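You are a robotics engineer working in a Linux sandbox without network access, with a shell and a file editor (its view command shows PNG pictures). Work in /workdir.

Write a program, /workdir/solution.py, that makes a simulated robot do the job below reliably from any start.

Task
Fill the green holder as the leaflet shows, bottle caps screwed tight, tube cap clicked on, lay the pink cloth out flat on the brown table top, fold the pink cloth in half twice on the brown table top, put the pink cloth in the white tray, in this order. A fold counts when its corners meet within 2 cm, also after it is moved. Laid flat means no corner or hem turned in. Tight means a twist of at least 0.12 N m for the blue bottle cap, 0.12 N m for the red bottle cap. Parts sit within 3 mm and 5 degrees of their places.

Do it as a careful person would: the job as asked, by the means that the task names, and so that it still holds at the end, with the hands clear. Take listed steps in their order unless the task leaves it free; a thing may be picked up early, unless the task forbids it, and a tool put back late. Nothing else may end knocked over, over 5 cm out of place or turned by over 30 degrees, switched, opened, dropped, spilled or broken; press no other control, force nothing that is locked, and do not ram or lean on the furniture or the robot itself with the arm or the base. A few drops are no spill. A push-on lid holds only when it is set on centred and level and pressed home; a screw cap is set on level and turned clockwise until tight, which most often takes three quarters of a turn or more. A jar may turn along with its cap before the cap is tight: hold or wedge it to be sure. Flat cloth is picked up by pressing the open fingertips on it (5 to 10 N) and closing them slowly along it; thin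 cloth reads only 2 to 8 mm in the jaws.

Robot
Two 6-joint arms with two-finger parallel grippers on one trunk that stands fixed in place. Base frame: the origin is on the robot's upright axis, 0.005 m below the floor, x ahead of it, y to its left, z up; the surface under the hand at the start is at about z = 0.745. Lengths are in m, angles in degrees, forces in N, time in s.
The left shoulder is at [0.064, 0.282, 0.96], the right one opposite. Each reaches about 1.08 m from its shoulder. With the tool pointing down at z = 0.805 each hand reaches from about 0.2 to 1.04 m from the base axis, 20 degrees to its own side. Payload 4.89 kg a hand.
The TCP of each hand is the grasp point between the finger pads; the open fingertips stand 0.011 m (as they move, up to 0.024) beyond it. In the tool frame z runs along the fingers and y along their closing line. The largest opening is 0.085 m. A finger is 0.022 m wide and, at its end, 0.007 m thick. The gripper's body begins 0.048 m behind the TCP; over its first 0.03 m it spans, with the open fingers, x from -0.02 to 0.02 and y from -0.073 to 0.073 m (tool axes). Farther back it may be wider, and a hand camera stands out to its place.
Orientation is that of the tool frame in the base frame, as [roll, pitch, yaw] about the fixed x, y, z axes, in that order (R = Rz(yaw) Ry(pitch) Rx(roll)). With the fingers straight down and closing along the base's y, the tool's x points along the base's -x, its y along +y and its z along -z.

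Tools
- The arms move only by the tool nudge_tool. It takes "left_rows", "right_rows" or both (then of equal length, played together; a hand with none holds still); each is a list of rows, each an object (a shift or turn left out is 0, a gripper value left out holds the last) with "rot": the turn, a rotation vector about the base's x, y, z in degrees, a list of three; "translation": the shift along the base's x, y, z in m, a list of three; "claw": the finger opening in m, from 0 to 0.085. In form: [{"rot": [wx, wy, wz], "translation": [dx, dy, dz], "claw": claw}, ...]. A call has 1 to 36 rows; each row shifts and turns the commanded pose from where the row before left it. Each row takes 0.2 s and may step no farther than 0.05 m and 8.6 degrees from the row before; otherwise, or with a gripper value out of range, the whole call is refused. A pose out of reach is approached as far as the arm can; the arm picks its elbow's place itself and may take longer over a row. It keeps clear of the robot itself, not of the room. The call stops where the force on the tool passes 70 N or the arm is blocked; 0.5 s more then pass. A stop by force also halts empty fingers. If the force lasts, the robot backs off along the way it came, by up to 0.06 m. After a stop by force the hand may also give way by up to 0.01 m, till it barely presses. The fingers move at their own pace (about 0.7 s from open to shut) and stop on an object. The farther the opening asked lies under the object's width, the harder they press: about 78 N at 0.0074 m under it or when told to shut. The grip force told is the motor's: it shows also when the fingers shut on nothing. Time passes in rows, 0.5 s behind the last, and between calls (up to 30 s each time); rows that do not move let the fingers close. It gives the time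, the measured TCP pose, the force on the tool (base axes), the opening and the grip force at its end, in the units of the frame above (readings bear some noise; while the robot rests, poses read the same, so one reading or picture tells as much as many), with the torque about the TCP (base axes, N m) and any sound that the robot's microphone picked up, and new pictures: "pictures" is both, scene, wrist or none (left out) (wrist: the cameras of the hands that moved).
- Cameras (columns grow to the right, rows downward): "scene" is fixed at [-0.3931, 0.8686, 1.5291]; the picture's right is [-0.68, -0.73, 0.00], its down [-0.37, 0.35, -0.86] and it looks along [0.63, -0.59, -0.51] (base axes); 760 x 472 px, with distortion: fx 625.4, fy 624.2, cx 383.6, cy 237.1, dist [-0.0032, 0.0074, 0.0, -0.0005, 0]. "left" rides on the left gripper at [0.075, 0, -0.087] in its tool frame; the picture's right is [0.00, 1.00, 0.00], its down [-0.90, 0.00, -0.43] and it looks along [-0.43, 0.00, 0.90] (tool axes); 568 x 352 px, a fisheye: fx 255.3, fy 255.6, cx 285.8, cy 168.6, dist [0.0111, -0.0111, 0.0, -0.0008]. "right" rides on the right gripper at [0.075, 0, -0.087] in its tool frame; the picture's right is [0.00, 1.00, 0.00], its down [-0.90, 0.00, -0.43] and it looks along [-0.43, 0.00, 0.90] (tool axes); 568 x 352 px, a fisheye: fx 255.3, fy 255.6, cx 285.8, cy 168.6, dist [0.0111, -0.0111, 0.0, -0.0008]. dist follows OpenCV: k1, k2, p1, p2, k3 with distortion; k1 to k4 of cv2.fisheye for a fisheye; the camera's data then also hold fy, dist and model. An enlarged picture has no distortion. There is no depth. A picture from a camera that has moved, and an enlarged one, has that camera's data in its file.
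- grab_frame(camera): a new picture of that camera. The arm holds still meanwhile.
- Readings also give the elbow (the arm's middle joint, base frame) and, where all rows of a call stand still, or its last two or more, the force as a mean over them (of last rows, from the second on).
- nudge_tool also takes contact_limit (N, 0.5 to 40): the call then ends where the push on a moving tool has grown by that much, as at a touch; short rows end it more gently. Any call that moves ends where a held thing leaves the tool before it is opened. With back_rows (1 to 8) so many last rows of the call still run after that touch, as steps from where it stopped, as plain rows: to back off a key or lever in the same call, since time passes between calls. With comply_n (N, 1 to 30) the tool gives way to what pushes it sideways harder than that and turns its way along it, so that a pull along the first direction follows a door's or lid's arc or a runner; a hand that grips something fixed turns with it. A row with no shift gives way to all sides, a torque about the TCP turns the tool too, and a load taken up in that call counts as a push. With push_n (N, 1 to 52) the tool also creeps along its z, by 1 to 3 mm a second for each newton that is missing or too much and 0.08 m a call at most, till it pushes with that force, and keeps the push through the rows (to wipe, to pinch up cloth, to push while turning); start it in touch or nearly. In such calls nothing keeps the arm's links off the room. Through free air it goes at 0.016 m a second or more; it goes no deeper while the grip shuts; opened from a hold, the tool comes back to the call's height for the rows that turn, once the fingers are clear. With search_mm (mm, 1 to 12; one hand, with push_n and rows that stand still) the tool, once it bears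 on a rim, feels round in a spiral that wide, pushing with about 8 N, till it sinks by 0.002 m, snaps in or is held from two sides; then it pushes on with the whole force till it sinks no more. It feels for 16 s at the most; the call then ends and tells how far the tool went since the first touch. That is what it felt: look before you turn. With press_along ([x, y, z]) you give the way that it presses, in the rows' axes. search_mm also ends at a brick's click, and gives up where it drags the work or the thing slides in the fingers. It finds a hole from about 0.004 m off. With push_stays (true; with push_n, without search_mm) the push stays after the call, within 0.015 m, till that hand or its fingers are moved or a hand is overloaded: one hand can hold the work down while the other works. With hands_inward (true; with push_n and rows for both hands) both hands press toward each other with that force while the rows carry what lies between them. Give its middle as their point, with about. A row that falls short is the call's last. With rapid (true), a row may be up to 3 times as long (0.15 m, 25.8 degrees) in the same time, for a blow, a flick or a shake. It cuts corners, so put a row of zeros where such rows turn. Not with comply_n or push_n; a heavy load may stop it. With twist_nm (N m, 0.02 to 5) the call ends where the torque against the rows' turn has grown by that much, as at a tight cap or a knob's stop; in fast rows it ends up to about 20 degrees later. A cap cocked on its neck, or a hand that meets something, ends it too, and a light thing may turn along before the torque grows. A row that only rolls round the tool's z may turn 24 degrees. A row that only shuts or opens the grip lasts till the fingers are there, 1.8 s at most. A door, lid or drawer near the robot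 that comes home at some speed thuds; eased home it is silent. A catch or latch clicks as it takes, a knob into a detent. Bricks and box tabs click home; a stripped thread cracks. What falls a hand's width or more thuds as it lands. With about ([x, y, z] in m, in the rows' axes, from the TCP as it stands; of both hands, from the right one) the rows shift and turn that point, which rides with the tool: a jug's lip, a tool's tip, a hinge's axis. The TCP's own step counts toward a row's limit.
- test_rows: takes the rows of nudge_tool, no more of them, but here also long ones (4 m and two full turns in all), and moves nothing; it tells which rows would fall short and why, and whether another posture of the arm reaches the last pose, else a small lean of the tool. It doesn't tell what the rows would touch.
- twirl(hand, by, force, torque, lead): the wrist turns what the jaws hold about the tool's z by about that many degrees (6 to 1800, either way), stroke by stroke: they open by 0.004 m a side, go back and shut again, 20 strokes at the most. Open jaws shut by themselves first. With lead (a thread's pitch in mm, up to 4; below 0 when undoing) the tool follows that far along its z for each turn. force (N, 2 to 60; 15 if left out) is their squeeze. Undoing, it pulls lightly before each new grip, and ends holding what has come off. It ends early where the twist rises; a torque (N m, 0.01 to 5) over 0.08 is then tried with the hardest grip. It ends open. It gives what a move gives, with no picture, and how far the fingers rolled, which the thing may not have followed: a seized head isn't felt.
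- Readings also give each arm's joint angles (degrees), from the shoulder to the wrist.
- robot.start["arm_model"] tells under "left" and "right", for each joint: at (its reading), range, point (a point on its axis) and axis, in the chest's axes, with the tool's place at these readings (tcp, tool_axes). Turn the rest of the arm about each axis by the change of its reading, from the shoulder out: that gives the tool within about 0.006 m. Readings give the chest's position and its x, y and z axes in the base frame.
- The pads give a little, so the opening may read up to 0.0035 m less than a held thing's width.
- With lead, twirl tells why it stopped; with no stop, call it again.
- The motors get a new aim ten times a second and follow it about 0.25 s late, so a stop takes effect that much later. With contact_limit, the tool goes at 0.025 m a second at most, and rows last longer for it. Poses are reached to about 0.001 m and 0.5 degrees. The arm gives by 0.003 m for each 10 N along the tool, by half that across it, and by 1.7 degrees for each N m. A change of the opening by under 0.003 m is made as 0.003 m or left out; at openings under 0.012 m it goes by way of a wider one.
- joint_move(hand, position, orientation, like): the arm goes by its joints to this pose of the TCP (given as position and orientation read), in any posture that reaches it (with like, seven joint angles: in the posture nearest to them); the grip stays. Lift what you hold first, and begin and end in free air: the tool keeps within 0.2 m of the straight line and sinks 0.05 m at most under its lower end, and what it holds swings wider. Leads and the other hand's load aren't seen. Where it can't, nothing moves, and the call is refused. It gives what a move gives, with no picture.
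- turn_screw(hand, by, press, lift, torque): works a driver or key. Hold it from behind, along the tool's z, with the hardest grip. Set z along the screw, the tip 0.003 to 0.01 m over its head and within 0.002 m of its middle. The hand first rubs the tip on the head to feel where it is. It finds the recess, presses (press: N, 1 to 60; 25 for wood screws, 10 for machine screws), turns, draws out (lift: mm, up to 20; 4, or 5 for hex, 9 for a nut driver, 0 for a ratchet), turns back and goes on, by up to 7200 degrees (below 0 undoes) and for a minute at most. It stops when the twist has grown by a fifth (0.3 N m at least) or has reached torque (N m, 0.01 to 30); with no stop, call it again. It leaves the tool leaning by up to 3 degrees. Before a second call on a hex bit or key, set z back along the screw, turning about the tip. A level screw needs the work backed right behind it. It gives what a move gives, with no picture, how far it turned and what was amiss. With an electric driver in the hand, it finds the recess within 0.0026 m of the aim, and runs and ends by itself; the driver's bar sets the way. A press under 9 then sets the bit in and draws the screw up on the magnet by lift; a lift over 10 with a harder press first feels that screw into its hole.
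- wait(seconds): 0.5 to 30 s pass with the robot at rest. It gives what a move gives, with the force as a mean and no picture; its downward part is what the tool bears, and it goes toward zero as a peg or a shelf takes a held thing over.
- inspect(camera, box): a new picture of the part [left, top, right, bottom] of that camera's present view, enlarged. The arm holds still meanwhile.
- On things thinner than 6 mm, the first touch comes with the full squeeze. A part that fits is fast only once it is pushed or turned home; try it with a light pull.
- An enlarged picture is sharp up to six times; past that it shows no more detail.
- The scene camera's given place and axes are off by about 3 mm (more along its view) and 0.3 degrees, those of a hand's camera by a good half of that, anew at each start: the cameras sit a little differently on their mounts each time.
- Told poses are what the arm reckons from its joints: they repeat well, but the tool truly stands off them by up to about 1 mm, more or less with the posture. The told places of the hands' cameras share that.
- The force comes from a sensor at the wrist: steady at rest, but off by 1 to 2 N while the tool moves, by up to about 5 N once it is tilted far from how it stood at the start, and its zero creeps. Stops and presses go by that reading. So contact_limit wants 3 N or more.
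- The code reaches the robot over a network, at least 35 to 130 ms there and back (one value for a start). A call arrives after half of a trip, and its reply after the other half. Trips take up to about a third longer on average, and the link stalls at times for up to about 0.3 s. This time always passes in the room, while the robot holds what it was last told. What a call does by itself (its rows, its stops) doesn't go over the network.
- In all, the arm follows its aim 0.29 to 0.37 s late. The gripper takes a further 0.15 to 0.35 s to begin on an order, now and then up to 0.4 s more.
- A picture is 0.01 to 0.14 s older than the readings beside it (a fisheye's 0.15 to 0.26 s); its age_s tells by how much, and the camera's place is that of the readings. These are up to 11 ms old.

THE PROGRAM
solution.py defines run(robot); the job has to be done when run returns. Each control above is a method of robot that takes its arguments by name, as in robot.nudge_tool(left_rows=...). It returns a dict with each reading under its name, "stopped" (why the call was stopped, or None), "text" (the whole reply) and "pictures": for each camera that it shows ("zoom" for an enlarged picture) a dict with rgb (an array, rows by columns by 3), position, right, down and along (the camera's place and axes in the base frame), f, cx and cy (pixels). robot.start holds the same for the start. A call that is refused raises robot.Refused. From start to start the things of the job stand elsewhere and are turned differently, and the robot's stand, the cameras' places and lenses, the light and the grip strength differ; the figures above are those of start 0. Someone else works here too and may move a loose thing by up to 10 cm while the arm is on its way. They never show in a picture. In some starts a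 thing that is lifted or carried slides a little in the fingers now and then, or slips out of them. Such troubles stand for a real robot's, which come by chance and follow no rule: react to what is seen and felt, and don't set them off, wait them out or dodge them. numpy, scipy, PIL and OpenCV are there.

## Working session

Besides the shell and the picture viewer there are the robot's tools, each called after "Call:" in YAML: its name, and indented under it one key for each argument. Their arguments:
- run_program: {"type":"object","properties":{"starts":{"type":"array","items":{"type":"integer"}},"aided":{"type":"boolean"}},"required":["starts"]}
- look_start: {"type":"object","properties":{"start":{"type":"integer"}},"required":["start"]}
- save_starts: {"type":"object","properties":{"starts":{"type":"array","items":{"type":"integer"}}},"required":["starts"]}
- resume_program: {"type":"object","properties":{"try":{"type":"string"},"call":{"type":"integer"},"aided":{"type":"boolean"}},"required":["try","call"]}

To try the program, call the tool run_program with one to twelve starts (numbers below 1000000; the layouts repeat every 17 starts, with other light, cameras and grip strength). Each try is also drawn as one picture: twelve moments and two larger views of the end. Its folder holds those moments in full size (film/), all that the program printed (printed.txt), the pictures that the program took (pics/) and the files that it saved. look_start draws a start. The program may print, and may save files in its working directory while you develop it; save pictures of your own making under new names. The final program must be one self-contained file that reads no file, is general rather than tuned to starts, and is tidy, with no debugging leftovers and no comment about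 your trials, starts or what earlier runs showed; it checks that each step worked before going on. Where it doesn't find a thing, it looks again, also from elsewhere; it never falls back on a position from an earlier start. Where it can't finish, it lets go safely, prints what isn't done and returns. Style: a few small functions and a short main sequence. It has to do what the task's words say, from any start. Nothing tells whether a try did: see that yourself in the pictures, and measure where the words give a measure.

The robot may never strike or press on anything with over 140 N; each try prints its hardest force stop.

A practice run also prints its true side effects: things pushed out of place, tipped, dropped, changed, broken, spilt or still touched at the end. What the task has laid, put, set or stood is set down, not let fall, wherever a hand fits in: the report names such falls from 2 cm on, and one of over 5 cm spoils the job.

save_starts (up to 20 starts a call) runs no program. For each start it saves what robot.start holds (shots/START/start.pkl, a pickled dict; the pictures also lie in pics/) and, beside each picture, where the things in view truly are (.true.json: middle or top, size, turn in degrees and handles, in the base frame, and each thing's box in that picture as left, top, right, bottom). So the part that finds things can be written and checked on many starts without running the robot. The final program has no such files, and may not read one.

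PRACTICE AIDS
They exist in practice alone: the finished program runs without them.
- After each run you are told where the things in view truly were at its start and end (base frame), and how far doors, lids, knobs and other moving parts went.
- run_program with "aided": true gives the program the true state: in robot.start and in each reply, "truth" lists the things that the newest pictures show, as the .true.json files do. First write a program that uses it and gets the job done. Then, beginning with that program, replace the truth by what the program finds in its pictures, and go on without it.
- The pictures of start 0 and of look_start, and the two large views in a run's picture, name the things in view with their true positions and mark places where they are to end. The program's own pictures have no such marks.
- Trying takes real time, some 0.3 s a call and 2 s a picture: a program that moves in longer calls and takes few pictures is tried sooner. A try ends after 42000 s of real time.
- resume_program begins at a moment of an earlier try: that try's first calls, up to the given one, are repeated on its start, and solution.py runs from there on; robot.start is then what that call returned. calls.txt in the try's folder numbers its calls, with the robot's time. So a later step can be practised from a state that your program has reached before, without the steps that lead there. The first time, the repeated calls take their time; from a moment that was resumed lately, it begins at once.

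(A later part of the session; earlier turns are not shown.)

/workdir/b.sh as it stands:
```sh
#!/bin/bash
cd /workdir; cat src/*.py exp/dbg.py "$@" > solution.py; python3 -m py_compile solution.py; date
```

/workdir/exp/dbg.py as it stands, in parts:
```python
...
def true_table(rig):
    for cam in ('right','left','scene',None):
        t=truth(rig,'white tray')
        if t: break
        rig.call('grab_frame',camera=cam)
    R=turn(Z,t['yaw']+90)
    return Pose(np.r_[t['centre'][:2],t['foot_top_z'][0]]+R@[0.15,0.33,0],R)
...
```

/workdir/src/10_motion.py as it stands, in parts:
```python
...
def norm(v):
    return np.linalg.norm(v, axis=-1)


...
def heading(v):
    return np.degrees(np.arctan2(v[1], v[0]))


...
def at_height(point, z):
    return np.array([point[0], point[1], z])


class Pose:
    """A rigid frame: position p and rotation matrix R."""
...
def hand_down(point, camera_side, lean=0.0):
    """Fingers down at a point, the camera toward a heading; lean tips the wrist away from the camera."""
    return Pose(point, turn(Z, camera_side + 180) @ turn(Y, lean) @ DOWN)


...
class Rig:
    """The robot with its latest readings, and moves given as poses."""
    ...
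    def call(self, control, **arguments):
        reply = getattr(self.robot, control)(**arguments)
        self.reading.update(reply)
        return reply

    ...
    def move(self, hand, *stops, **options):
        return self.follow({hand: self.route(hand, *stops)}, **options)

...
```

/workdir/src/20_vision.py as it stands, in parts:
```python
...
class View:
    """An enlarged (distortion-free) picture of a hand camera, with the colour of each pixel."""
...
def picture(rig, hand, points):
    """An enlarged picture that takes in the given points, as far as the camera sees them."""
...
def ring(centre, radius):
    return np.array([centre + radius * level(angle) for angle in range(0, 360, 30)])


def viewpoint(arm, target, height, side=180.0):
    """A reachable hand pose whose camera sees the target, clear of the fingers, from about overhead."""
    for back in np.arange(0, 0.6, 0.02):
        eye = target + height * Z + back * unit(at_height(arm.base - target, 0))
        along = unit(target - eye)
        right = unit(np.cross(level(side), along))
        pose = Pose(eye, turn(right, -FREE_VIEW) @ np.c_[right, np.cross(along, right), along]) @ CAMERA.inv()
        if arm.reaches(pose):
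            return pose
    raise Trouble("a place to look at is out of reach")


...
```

View /workdir/v/a.png

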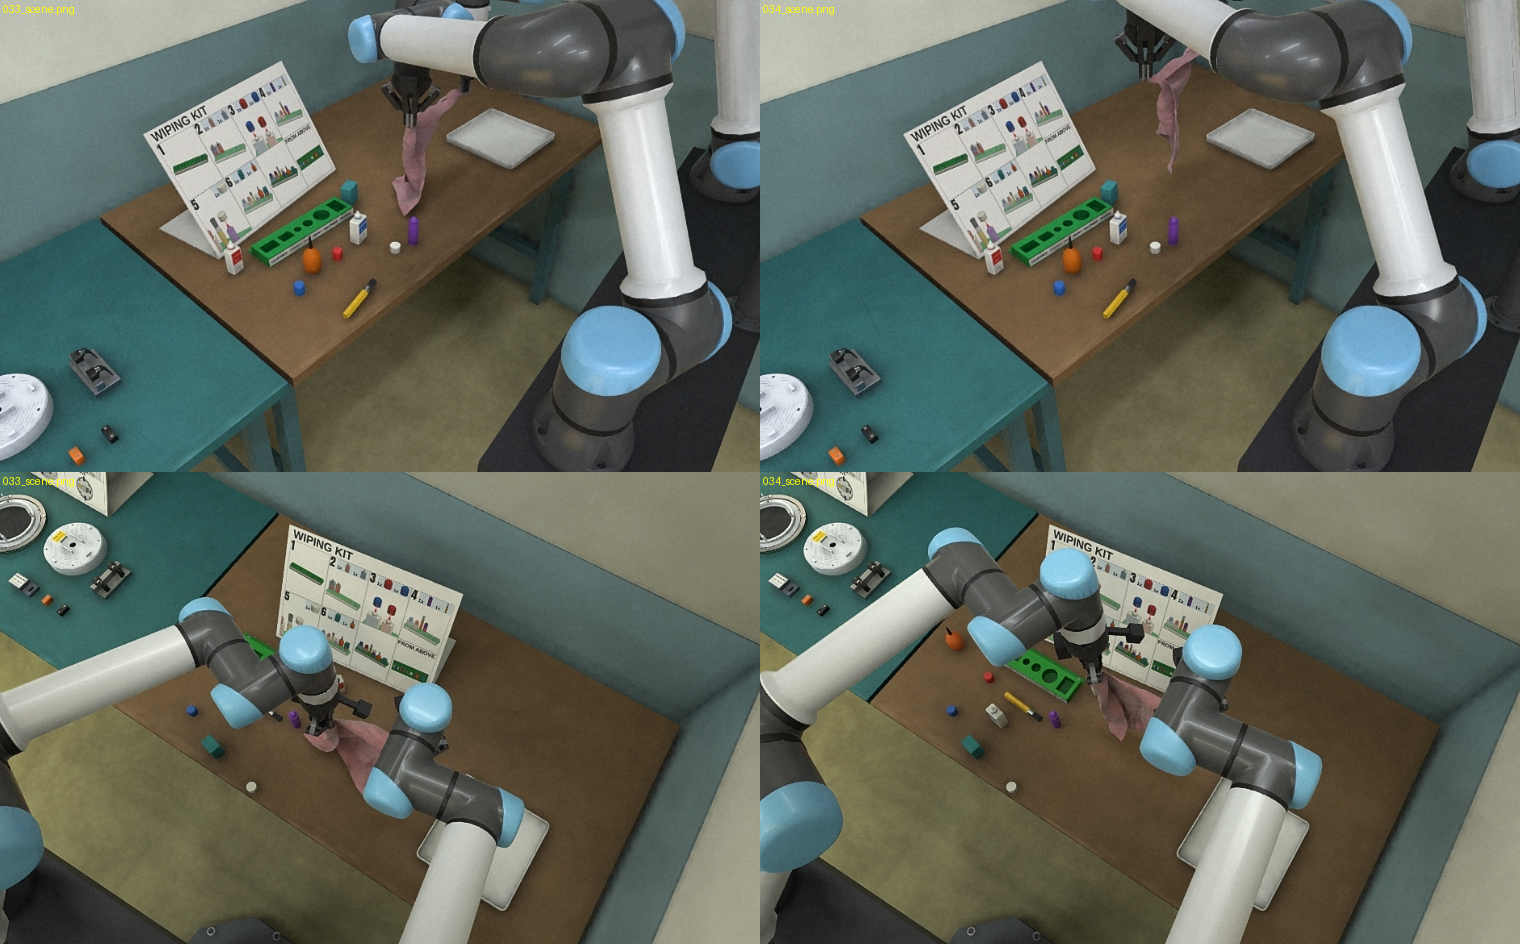

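```bash
cd /workdir
sed -i 's/right = unit(np.cross(level(side), along))/right = unit(np.cross(along, level(side)))/' src/20_vision.py
cat >> exp/dbg.py <<'EOF'
_views=[]
_vinit=View.__init__
def _vsave(self,rig,hand,pic):
    _vinit(self,rig,hand,pic)
    d=dict(hand=hand,pic={k:(np.array(v) if k=='rgb' else v) for k,v in pic.items()},reading={k:v for k,v in rig.reading.items() if k not in('pictures','arm_model')},call=_n[0]+0,mount={h:(m.p,m.R) for h,m in rig.mount.items()})
    self.id=len(_views); _views.append(0)
    d['pic']['rgb']=cv2.imencode('.png',d['pic']['rgb'])[1]
    pickle.dump(d,open(f'view{self.id:03d}.pkl','wb'))
View.__init__=_vsave
EOF
cat > dev.py <<'EOF'
import glob,pickle,sys
for _f in sorted(glob.glob('/workdir/src/*.py')): exec(compile(open(_f).read(),_f,'exec'))
np.set_printoptions(precision=4,suppress=True,linewidth=200)
_start=pickle.load(open('/workdir/shots/0/start.pkl','rb'))
class FakeRobot: start=_start
def load(f,rig=None,mount=False):
    d=pickle.load(open(f,'rb')); rig=rig or Rig(FakeRobot); rig.reading.update(d['reading'])
    if mount: rig.mount.update({h:Pose(*m) for h,m in d['mount'].items()})
    d['pic']['rgb']=cv2.imdecode(d['pic']['rgb'],1)
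    v=View(rig,d['hand'],d['pic']); v.truth={t['name']:t for t in d['reading'].get('truth',[])}; v.call=d['call']; v.rig=rig
    return v
def bgr(v): return np.ascontiguousarray(v.rgb[...,::-1]).astype(np.uint8)
PAL=np.array([[60,90,120],[255,255,255],[200,160,255],[0,255,255],[0,128,255],[0,0,255],[200,0,150],[255,0,0],[160,160,0],[0,200,0],[0,0,0]],np.uint8)
def montage(ims,cols,out,w=None):
    if w: ims=[cv2.resize(i,(w,w*i.shape[0]//i.shape[1]),interpolation=cv2.INTER_AREA) for i in ims]
    ims=ims+[np.zeros_like(ims[0])]*(-len(ims)%cols)
    cv2.imwrite(out,np.vstack([np.hstack(ims[i:i+cols]) for i in range(0,len(ims),cols)]))
EOF
cat > exp/e4.py <<'EOF'
def run(robot):
    rig=Rig(robot)
    th={t['name']:t for t in robot.start['truth']}
    T=true_table(rig); z0=T.p[2]
    sc=robot.start['pictures']['scene']
    names=[n for n,t in th.items() if 'size' in t and 'centre' in t and 'tray' not in n and 'leaf' not in n]
    for n in names:
        d=np.array(th[n]['centre'])-sc['position']; u=d@sc['right']/(d@sc['along'])*sc['f']+sc['cx']; v=d@sc['down']/(d@sc['along'])*sc['f']+sc['cy']
        z=rig.call('inspect',camera='scene',box=[int(u-60),int(v-38),int(u+60),int(v+38)])['pictures']['zoom']
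        pickle.dump((th[n],z),open('scene_'+n.replace(' ','_')+'.pkl','wb'))
    rig.move('right',hand_down([0.5,-0.45,1.05],180))
    H=T([-0.053,0.31,0.03])
    rig.move('left',viewpoint(rig.arm['left'],T([-0.2,0.3,0]),0.45)); picture(rig,'left',ring(T([-0.15,0.3,0]),0.35))
    for side,h,off in ((180,0.24,[0,0,0]),(90,0.22,[0,0.05,0]),(270,0.22,[0,-0.05,0]),(180,0.2,[-0.12,0,0])):
        p=viewpoint(rig.arm['left'],H+off,h,side); p=p if off[0]==0 else hand_down(H+[-0.06,0,0.13],180)
        rig.move('left',p); picture(rig,'left',np.array([H+[0,0.15,0],H-[0,0.15,0],H+[0.04,0,0],H-[0.04,0,0]]))
    for n in names:
        c=np.array(th[n]['centre'])
        rig.move('left',hand_down(at_height(c,z0+0.15)+[0.075,0,0],180)); picture(rig,'left',ring(c,0.04 if 'brush' not in n else 0.07))
        rig.move('left',hand_down(at_height(c,z0+0.13)+[-0.03,0,0],180)); picture(rig,'left',np.r_[ring(at_height(c,z0),0.03 if 'brush' not in n else 0.07),ring(at_height(c,2*c[2]-z0),0.02)])
EOF
./b.sh exp/e4.py
```

```text
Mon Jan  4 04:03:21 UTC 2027
```

Call:
run_program:
  starts: [16]
  aided: true

```text
start 16: the program ran to its end; ended at 56 s after 56 calls; force stops 0; side effects: none; picture: runs/009_start16/film.png
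truly, at the start (base frame, m): cleaner dropper bottle middle [0.761, 0.275, 0.79], turned -137.0 degrees; anti-static dropper bottle middle [0.808, 0.044, 0.79], turned -107.0 degrees; yellow dusting brush middle [0.712, 0.451, 0.756], turned 66.0 degrees; purple swab tube middle [0.656, 0.341, 0.785], turned 130.0 degrees; orange dust blower middle [0.789, 0.5, 0.795], turned -82.0 degrees; teal polishing block middle [0.72, 0.061, 0.775], turned -55.0 degrees; blue bottle cap middle [0.621, 0.415, 0.761], turned 4.0 degrees; red bottle cap middle [0.658, 0.096, 0.761], turned -96.0 degrees; white tube cap middle [0.721, 0.144, 0.757], turned 35.0 degrees; pink cloth middle [0.875, -0.044, 0.767], its own corners [[0.882, 0.018, 0.75], [0.942, -0.072, 0.751], [0.945, -0.146, 0.75], [0.815, -0.04, 0.75]], 29% lying open; brown table top top [0.915, -0.018, 0.75], turned -88.0 degrees; tray top [0.778, -0.353, 0.753], turned -88.0 degrees; white tray middle [0.778, -0.353, 0.759], turned -88.0 degrees
truly, at the end (base frame, m): cleaner dropper bottle middle [0.761, 0.275, 0.79], turned -137.0 degrees; anti-static dropper bottle middle [0.808, 0.044, 0.79], turned -107.0 degrees; yellow dusting brush middle [0.712, 0.451, 0.756], turned 66.0 degrees; purple swab tube middle [0.656, 0.341, 0.785], turned 130.0 degrees; orange dust blower middle [0.789, 0.5, 0.795], turned -82.0 degrees; teal polishing block middle [0.72, 0.061, 0.775], turned -55.0 degrees; blue bottle cap middle [0.621, 0.415, 0.761], turned 4.0 degrees; red bottle cap middle [0.658, 0.096, 0.761], turned -96.0 degrees; white tube cap middle [0.721, 0.144, 0.757], turned 35.0 degrees; pink cloth middle [0.875, -0.044, 0.767], its own corners [[0.882, 0.018, 0.75], [0.942, -0.072, 0.751], [0.945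, -0.146, 0.75], [0.815, -0.04, 0.75]], 29% lying open; tray top [0.778, -0.353, 0.753], turned -88.0 degrees; white tray middle [0.778, -0.353, 0.759], turned -88.0 degrees; wiping kit leaflet middle [1.116, 0.18, 0.882], turned -83.0 degrees
```

```bash
cd /workdir; python3 - <<'EOF'
from dev import *
fs=sorted(glob.glob('runs/009_start16/scene_*.pkl')); ims=[]
for f in fs:
    t,z=pickle.load(open(f,'rb')); d=np.array(t['centre'])-z['position']; dep=d@z['along']; s=z['f']/dep/1000
    u=d@z['right']/dep*z['f']+z['cx']; v=d@z['down']/dep*z['f']+z['cy']
    k=4/s
    M=np.array([[k,0,240-k*u],[0,k,240-k*v]])
    im=cv2.warpAffine(np.ascontiguousarray(z['rgb'][...,::-1]),M,(480,480),flags=cv2.INTER_CUBIC); im=cv2.convertScaleAbs(im,alpha=1.3)
    print(t['name'],round(s,2),'elev',np.degrees(np.arcsin(-d[2]/norm(d))).round(1),'az',heading(d).round(1),t['yaw'])
    ims.append(im)
montage(ims,3,'v/a.png')
EOF
```

```text
anti-static dropper bottle 2.99 elev 24.0 az -42.1 -107.0
blue bottle cap 4.26 elev 36.5 az -28.9 4.0
cleaner dropper bottle 3.53 elev 28.3 az -32.6 -137.0
orange dust blower 4.03 elev 30.1 az -17.3 -82.0
purple swab tube 3.97 elev 32.5 az -32.7 130.0
red bottle cap 3.34 elev 28.8 az -46.1 -96.0
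teal polishing block 3.17 elev 26.4 az -44.9 -55.0
white tube cap 3.29 elev 28.7 az -41.1 35.0
yellow dusting brush 4.05 elev 34.2 az -22.9 66.0
```

View /workdir/v/a.png

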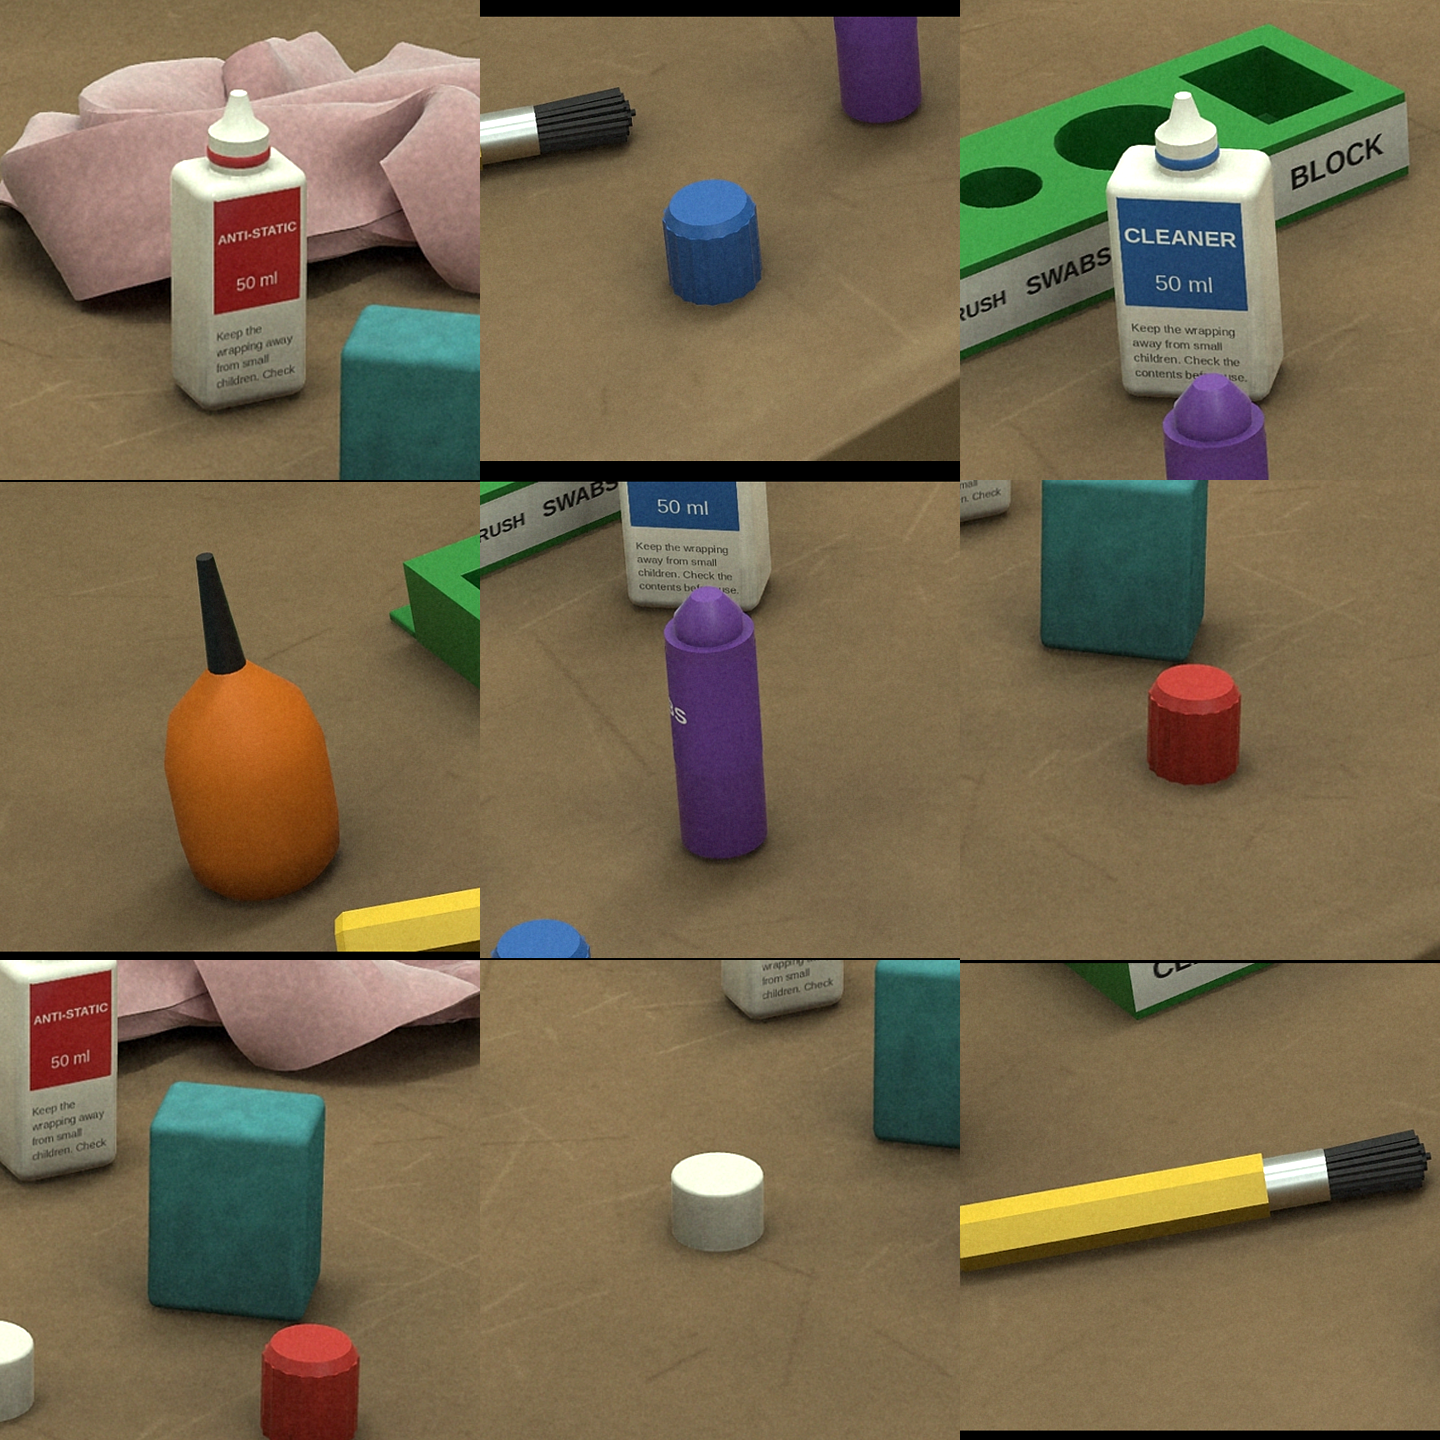

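```bash
cd /workdir && ls -la . src exp && cat b.sh
```

```text
.:
total 84
drwxr-xr-x 10 agent agent  4096 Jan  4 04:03 .
drwxr-xr-x 22 root  root   4096 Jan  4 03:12 ..
drwxr-xr-x  2 agent agent  4096 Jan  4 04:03 __pycache__
-rwxr-xr-x  1 agent agent   109 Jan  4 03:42 b.sh
-rw-r--r--  1 agent agent  1995 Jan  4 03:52 colstat.py
-rw-r--r--  1 agent agent  1161 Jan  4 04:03 dev.py
drwxr-xr-x  2 agent agent  4096 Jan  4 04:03 exp
-rw-r--r--  1 agent agent   613 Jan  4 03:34 mont.py
drwxr-xr-x  2 agent agent  4096 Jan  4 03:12 pics
drwxr-xr-x 16 agent agent  4096 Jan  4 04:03 runs
drwxr-xr-x 29 agent agent  4096 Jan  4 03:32 shots
-rw-r--r--  1 agent agent 19827 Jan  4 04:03 solution.py
drwxr-xr-x  2 agent agent  4096 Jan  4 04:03 src
drwxr-xr-x  3 agent agent  4096 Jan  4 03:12 start0
-rw-r--r--  1 agent agent   219 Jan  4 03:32 truth.py
drwxr-xr-x  2 agent agent  4096 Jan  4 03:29 v

exp:
total 40
drwxr-xr-x  2 agent agent 4096 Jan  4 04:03 .
drwxr-xr-x 10 agent agent 4096 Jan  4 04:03 ..
-rw-r--r--  1 agent agent 2374 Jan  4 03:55 cl.py
-rw-r--r--  1 agent agent 2537 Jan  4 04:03 dbg.py
-rw-r--r--  1 agent agent 1247 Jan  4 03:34 e1.py
-rw-r--r--  1 agent agent 1022 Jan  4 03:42 e2.py
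-rw-r--r--  1 agent agent 1835 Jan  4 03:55 e3.py
-rw-r--r--  1 agent agent 1538 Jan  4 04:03 e4.py
-rw-r--r--  1 agent agent 4236 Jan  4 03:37 lib0.py

src:
total 28
drwxr-xr-x  2 agent agent 4096 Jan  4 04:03 .
drwxr-xr-x 10 agent agent 4096 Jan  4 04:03 ..
-rw-r--r--  1 agent agent 7950 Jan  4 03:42 10_motion.py
-rw-r--r--  1 agent agent 4680 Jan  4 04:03 20_vision.py
-rw-r--r--  1 agent agent 3122 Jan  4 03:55 60_cloth.py
#!/bin/bash
cd /workdir; cat src/*.py exp/dbg.py "$@" > solution.py; python3 -m py_compile solution.py; date
```

```bash
cd /workdir && cat src/10_motion.py src/20_vision.py
```

```text
"""Fill the wiping-kit holder, then spread the pink cloth, fold it twice and lay it in the tray."""
import itertools
from dataclasses import dataclass

import cv2
import numpy as np
from scipy import ndimage
from scipy.optimize import least_squares
from scipy.spatial.transform import Rotation

HANDS = ("left", "right")
X, Y, Z = np.eye(3)
DOWN = np.diag([-1.0, 1.0, -1.0])
OPEN = 0.085


class Trouble(Exception):
    """A step did not work out."""


# ---------------------------------------------------------------- geometry

def unit(v):
    v = np.asarray(v, float)
    return v / np.maximum(np.linalg.norm(v, axis=-1, keepdims=True), 1e-12)


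def norm(v):
    return np.linalg.norm(v, axis=-1)


def turn(axis, degrees):
    return Rotation.from_rotvec(unit(axis) * np.radians(degrees)).as_matrix()


def rotvec(matrix):
    return Rotation.from_matrix(matrix).as_rotvec(degrees=True)


def heading(v):
    return np.degrees(np.arctan2(v[1], v[0]))


def level(degrees):
    return np.array([np.cos(np.radians(degrees)), np.sin(np.radians(degrees)), 0.0])


def wrap(degrees, period=360):
    return (degrees + period / 2) % period - period / 2


def at_height(point, z):
    return np.array([point[0], point[1], z])


class Pose:
    """A rigid frame: position p and rotation matrix R."""

    def __init__(self, p=(0, 0, 0), R=None):
        self.p = np.array(p, float)
        self.R = np.eye(3) if R is None else np.array(R, float)

    def __matmul__(self, other):
        return Pose(self(other.p), self.R @ other.R)

    def __call__(self, points):
        return np.asarray(points, float) @ self.R.T + self.p

    def inv(self):
        return Pose(-self.p @ self.R, self.R.T)

    def shifted(self, by):
        return Pose(self.p + by, self.R)

    def varied(self, step):
        """Shifted by step[:3] and turned about its origin by the rotation vector step[3:]."""
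        return Pose(self.p + step[:3], Rotation.from_rotvec(step[3:]).as_matrix() @ self.R)

    def toward(self, other, share):
        spin = Rotation.from_matrix(other.R @ self.R.T).as_rotvec()
        return self.varied(np.r_[other.p - self.p, spin] * share)


def hand_down(point, camera_side, lean=0.0):
    """Fingers down at a point, the camera toward a heading; lean tips the wrist away from the camera."""
    return Pose(point, turn(Z, camera_side + 180) @ turn(Y, lean) @ DOWN)


# ---------------------------------------------------------------- arms

class Arm:
    """Closed-form reach and wrist roll of one arm, with the elbow up."""

    def __init__(self, model, chest):
        points, axes = np.array(model["point"]) + chest, np.array(model["axis"])
        gap = lambda a, b, axis: norm(np.cross(b - a, unit(axis)))
        self.base = at_height(points[0], points[1][2])
        self.longest = gap(points[1], points[3], axes[1]) + gap(points[3], points[4], axes[1])
        self.offset = (points[5] - self.base) @ unit(axes[1])
        self.wrist = gap(points[5], points[6], axes[6])
        self.flange = gap(points[5], model["tcp"] + chest, axes[5])

    def wrist_axis(self, p, along):
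        centre = p - self.flange * along - self.base
        out = heading(centre) - np.degrees(np.arcsin(np.clip(self.offset / norm(centre[:2]), -1, 1)))
        axis = np.cross(along, level(out + 90))
        knuckle = centre - self.wrist * unit(axis)
        return axis, np.hypot(knuckle @ level(out), knuckle[2])

    def roll(self, pose):
        back = -self.wrist_axis(pose.p, pose.R[:, 2])[0]
        return np.degrees(np.arctan2(np.cross(back, pose.R[:, 0]) @ pose.R[:, 2], back @ pose.R[:, 0]))

    def reaches(self, pose, spare=0.006):
        axis, span = self.wrist_axis(pose.p, pose.R[:, 2])
        return 0.25 < span < self.longest - spare and norm(axis) > 0.35 and abs(self.roll(pose)) < 171

    def between(self, start, end, share):
        """A pose on the way from start to end that keeps the wrist roll inside its range."""
        p = start.p + (end.p - start.p) * share
        along = unit(start.R[:, 2] * (1 - share) + end.R[:, 2] * share)
        roll = self.roll(start) * (1 - share) + self.roll(end) * share
        x = turn(along, roll) @ -unit(self.wrist_axis(p, along)[0])
        return Pose(p, np.c_[x, np.cross(along, x), along])


def resample(paths, step, degrees):
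    """Spread rows evenly over dense paths (one per hand), so that no row is longer than asked."""
    lengths = [[max(norm(b.p - a.p) / step, norm(rotvec(b.R @ a.R.T)) / degrees)
                for a, b in zip(path, path[1:])] for path in paths.values()]
    run = np.r_[0, np.cumsum(np.max(lengths, axis=0) + 1e-9)]
    marks = np.interp(np.linspace(0, run[-1], int(np.ceil(run[-1])) + 1), run, np.arange(len(run)))
    index = np.minimum(marks.astype(int), len(run) - 2)
    return {hand: [path[i].toward(path[i + 1], mark - i) for i, mark in zip(index, marks)]
            for hand, path in paths.items()}


class Rig:
    """The robot with its latest readings, and moves given as poses."""

    def __init__(self, robot):
        self.robot = robot
        self.reading = dict(robot.start)
        chest = np.array(robot.start["chest position"])
        self.arm = {hand: Arm(robot.start["arm_model"][hand], chest) for hand in HANDS}
        self.mount = {hand: Pose() for hand in HANDS}

    def call(self, control, **arguments):
        reply = getattr(self.robot, control)(**arguments)
        self.reading.update(reply)
        return reply

    def pose(self, hand):
        angles = self.reading[hand + "_orientation"]
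        return Pose(self.reading[hand + "_position"], Rotation.from_euler("xyz", angles, degrees=True).as_matrix())

    def width(self, hand):
        return self.reading[hand + "_gripper_width"]

    def force(self, hand):
        return np.array(self.reading[hand + "_wrist_force"])

    def rows(self, rows, **options):
        """Play rows for one or both hands; tells why they were stopped, or None."""
        for first in range(0, max(map(len, rows.values())), 36):
            part = {hand + "_rows": each[first:first + 36] for hand, each in rows.items()}
            stopped = self.call("nudge_tool", **part, **options)["stopped"]
            if stopped:
                return stopped
        return None

    def follow(self, paths, step=0.045, degrees=8.0, claw=None, rest=0, **options):
        """Run the hands together through dense lists of poses, from where they stand."""
        paths = resample({hand: [self.pose(hand)] + list(path) for hand, path in paths.items()}, step, degrees)
        rows = {hand: [{"translation": (b.p - a.p).tolist(), "rot": rotvec(b.R @ a.R.T).tolist()}
                       for a, b in zip(path, path[1:])] + [{}] * rest for hand, path in paths.items()}
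        if claw is not None:
            for each in rows.values():
                each[0]["claw"] = float(min(claw, OPEN))
        return self.rows(rows, **options)

    def route(self, hand, *stops):
        legs = zip((self.pose(hand),) + stops, stops)
        return [self.arm[hand].between(a, b, share) for a, b in legs for share in np.linspace(0, 1, 13)[1:]]

    def move(self, hand, *stops, **options):
        return self.follow({hand: self.route(hand, *stops)}, **options)

    def move_both(self, stops, **options):
        return self.follow({hand: self.route(hand, *each) for hand, each in stops.items()}, **options)

    def shift(self, hand, by, **options):
        return self.follow({hand: [self.pose(hand).shifted(by)]}, **options)

    def settle(self, hand, goal):
        """Take up what is left between the hand and its goal."""
        for _ in range(3):
            now = self.pose(hand)
            if norm(goal.p - now.p) < 0.0004 and norm(rotvec(goal.R @ now.R.T)) < 0.35:
                break
            self.follow({hand: [goal]})

    def grip(self, hands, width, **options):
        return self.rows({hand: [{"claw": float(np.clip(width, 0, OPEN))}] for hand in hands}, **options)


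# ---------------------------------------------------------------- pictures

# Hues as (log red/green, log blue/green), counted from the hue of the brown table top.
HUES = {"brown": (0.0, 0.0), "white": (-0.22, 0.24), "pink": (0.05, 0.31), "yellow": (-0.06, -0.66),
        "orange": (0.52, -0.68), "red": (0.72, 0.15), "purple": (0.27, 0.98), "blue": (-0.68, 0.76),
        "teal": (-0.92, 0.25), "green": (-1.15, -0.6)}
COLOURS = list(HUES) + ["black"]
BROWN = (0.2, -0.28)
CAMERA = Pose([0.075, 0, -0.087], np.c_[Y, unit([-0.9026, 0, -0.4305]), unit([-0.4305, 0, 0.9026])])
FREE_VIEW = 17.0


class View:
    """An enlarged (distortion-free) picture of a hand camera, with the colour of each pixel."""

    def __init__(self, rig, hand, picture):
        self.mount, self.hand = rig.mount, hand
        self.tool, self.opening = rig.pose(hand), rig.width(hand)
        axes = np.c_[picture["right"], picture["down"], picture["along"]]
        self.told = Pose(picture["position"], Rotation.from_matrix(axes).as_matrix())
        self.f, self.middle = picture["f"], np.array([picture["cx"], picture["cy"]])
        self.rgb = np.asarray(picture["rgb"], np.float32)
        self.shape = self.rgb.shape[:2]
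        self.classify()

    @property
    def camera(self):
        return self.told @ self.mount[self.hand]

    def classify(self):
        logs = np.log(cv2.GaussianBlur(self.rgb, (0, 0), 1.0) + 4)
        hue, light = logs[..., [0, 2]] - logs[..., [1]], logs.mean(axis=2)
        sample, shade = hue[::4, ::4].reshape(-1, 2), light[::4, ::4].ravel()
        brown = np.array(BROWN)
        for reach in (0.2, 0.14, 0.1, 0.1):
            near = (norm(sample - brown) < reach) & (shade > 3.7)
            if near.sum() > 200:
                brown = np.median(sample[near], axis=0)
        self.hue = hue - brown
        self.light = light - (np.median(shade[near]) if near.any() else 4.6)
        gaps = np.stack([norm(self.hue - np.float32(each)) for each in HUES.values()])
        self.colours = gaps.argmin(axis=0)
        grey = np.isin(self.colours, [COLOURS.index(name) for name in ("brown", "white", "pink")])
        dark = self.light < np.where(self.colours == 0, -1.0, -0.45)
        self.colours[grey & dark] = COLOURS.index("black")

    def mask(self, *names):
        return np.isin(self.colours, [COLOURS.index(name) for name in names])

    def pixels(self, points):
        local = self.camera.inv()(points)
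        return local[..., :2] / np.maximum(local[..., 2:], 1e-3) * self.f + self.middle

    def on_plane(self, pixels, z):
        camera = self.camera
        rays = np.c_[(np.reshape(pixels, (-1, 2)) - self.middle) / self.f, np.ones(np.size(pixels) // 2)] @ camera.R.T
        return camera.p + rays * (z - camera.p[2]) / np.minimum(rays[:, 2:], -0.02)

    def holds(self, pixels, margin=2):
        return np.all((pixels >= margin) & (pixels < np.array(self.shape[::-1]) - 1 - margin), axis=-1)


def picture(rig, hand, points):
    """An enlarged picture that takes in the given points, as far as the camera sees them."""
    lens = rig.robot.start["pictures"][hand]
    local = (rig.pose(hand) @ CAMERA).inv()(points)
    angle = np.minimum(np.arctan2(norm(local[:, :2]), local[:, 2]), 1.0)
    spots = unit(local[:, :2]) * angle[:, None] * lens["f"] + [lens["cx"], lens["cy"]]
    size = np.array(lens["rgb"].shape[1::-1])
    low = np.clip(spots.min(axis=0), 0, size - 60)
    high = np.clip(spots.max(axis=0), low + 60, size)
    reply = rig.call("inspect", camera=hand, box=[int(v) for v in (*low, *high)])
    return View(rig, hand, reply["pictures"]["zoom"])


def ring(centre, radius):
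    return np.array([centre + radius * level(angle) for angle in range(0, 360, 30)])


def viewpoint(arm, target, height, side=180.0):
    """A reachable hand pose whose camera sees the target, clear of the fingers, from about overhead."""
    for back in np.arange(0, 0.6, 0.02):
        eye = target + height * Z + back * unit(at_height(arm.base - target, 0))
        along = unit(target - eye)
        right = unit(np.cross(along, level(side)))
        pose = Pose(eye, turn(right, -FREE_VIEW) @ np.c_[right, np.cross(along, right), along]) @ CAMERA.inv()
        if arm.reaches(pose):
            return pose
    raise Trouble("a place to look at is out of reach")


def outlines(mask, least):
    """Outer contours of the mask's patches of at least so many pixels, the largest first."""
    found = cv2.findContours(mask.astype(np.uint8), cv2.RETR_EXTERNAL, cv2.CHAIN_APPROX_NONE)[0]
    found = sorted(found, key=cv2.contourArea, reverse=True)
    return [each[:, 0].astype(float) for each in found if cv2.contourArea(each) >= least]
```

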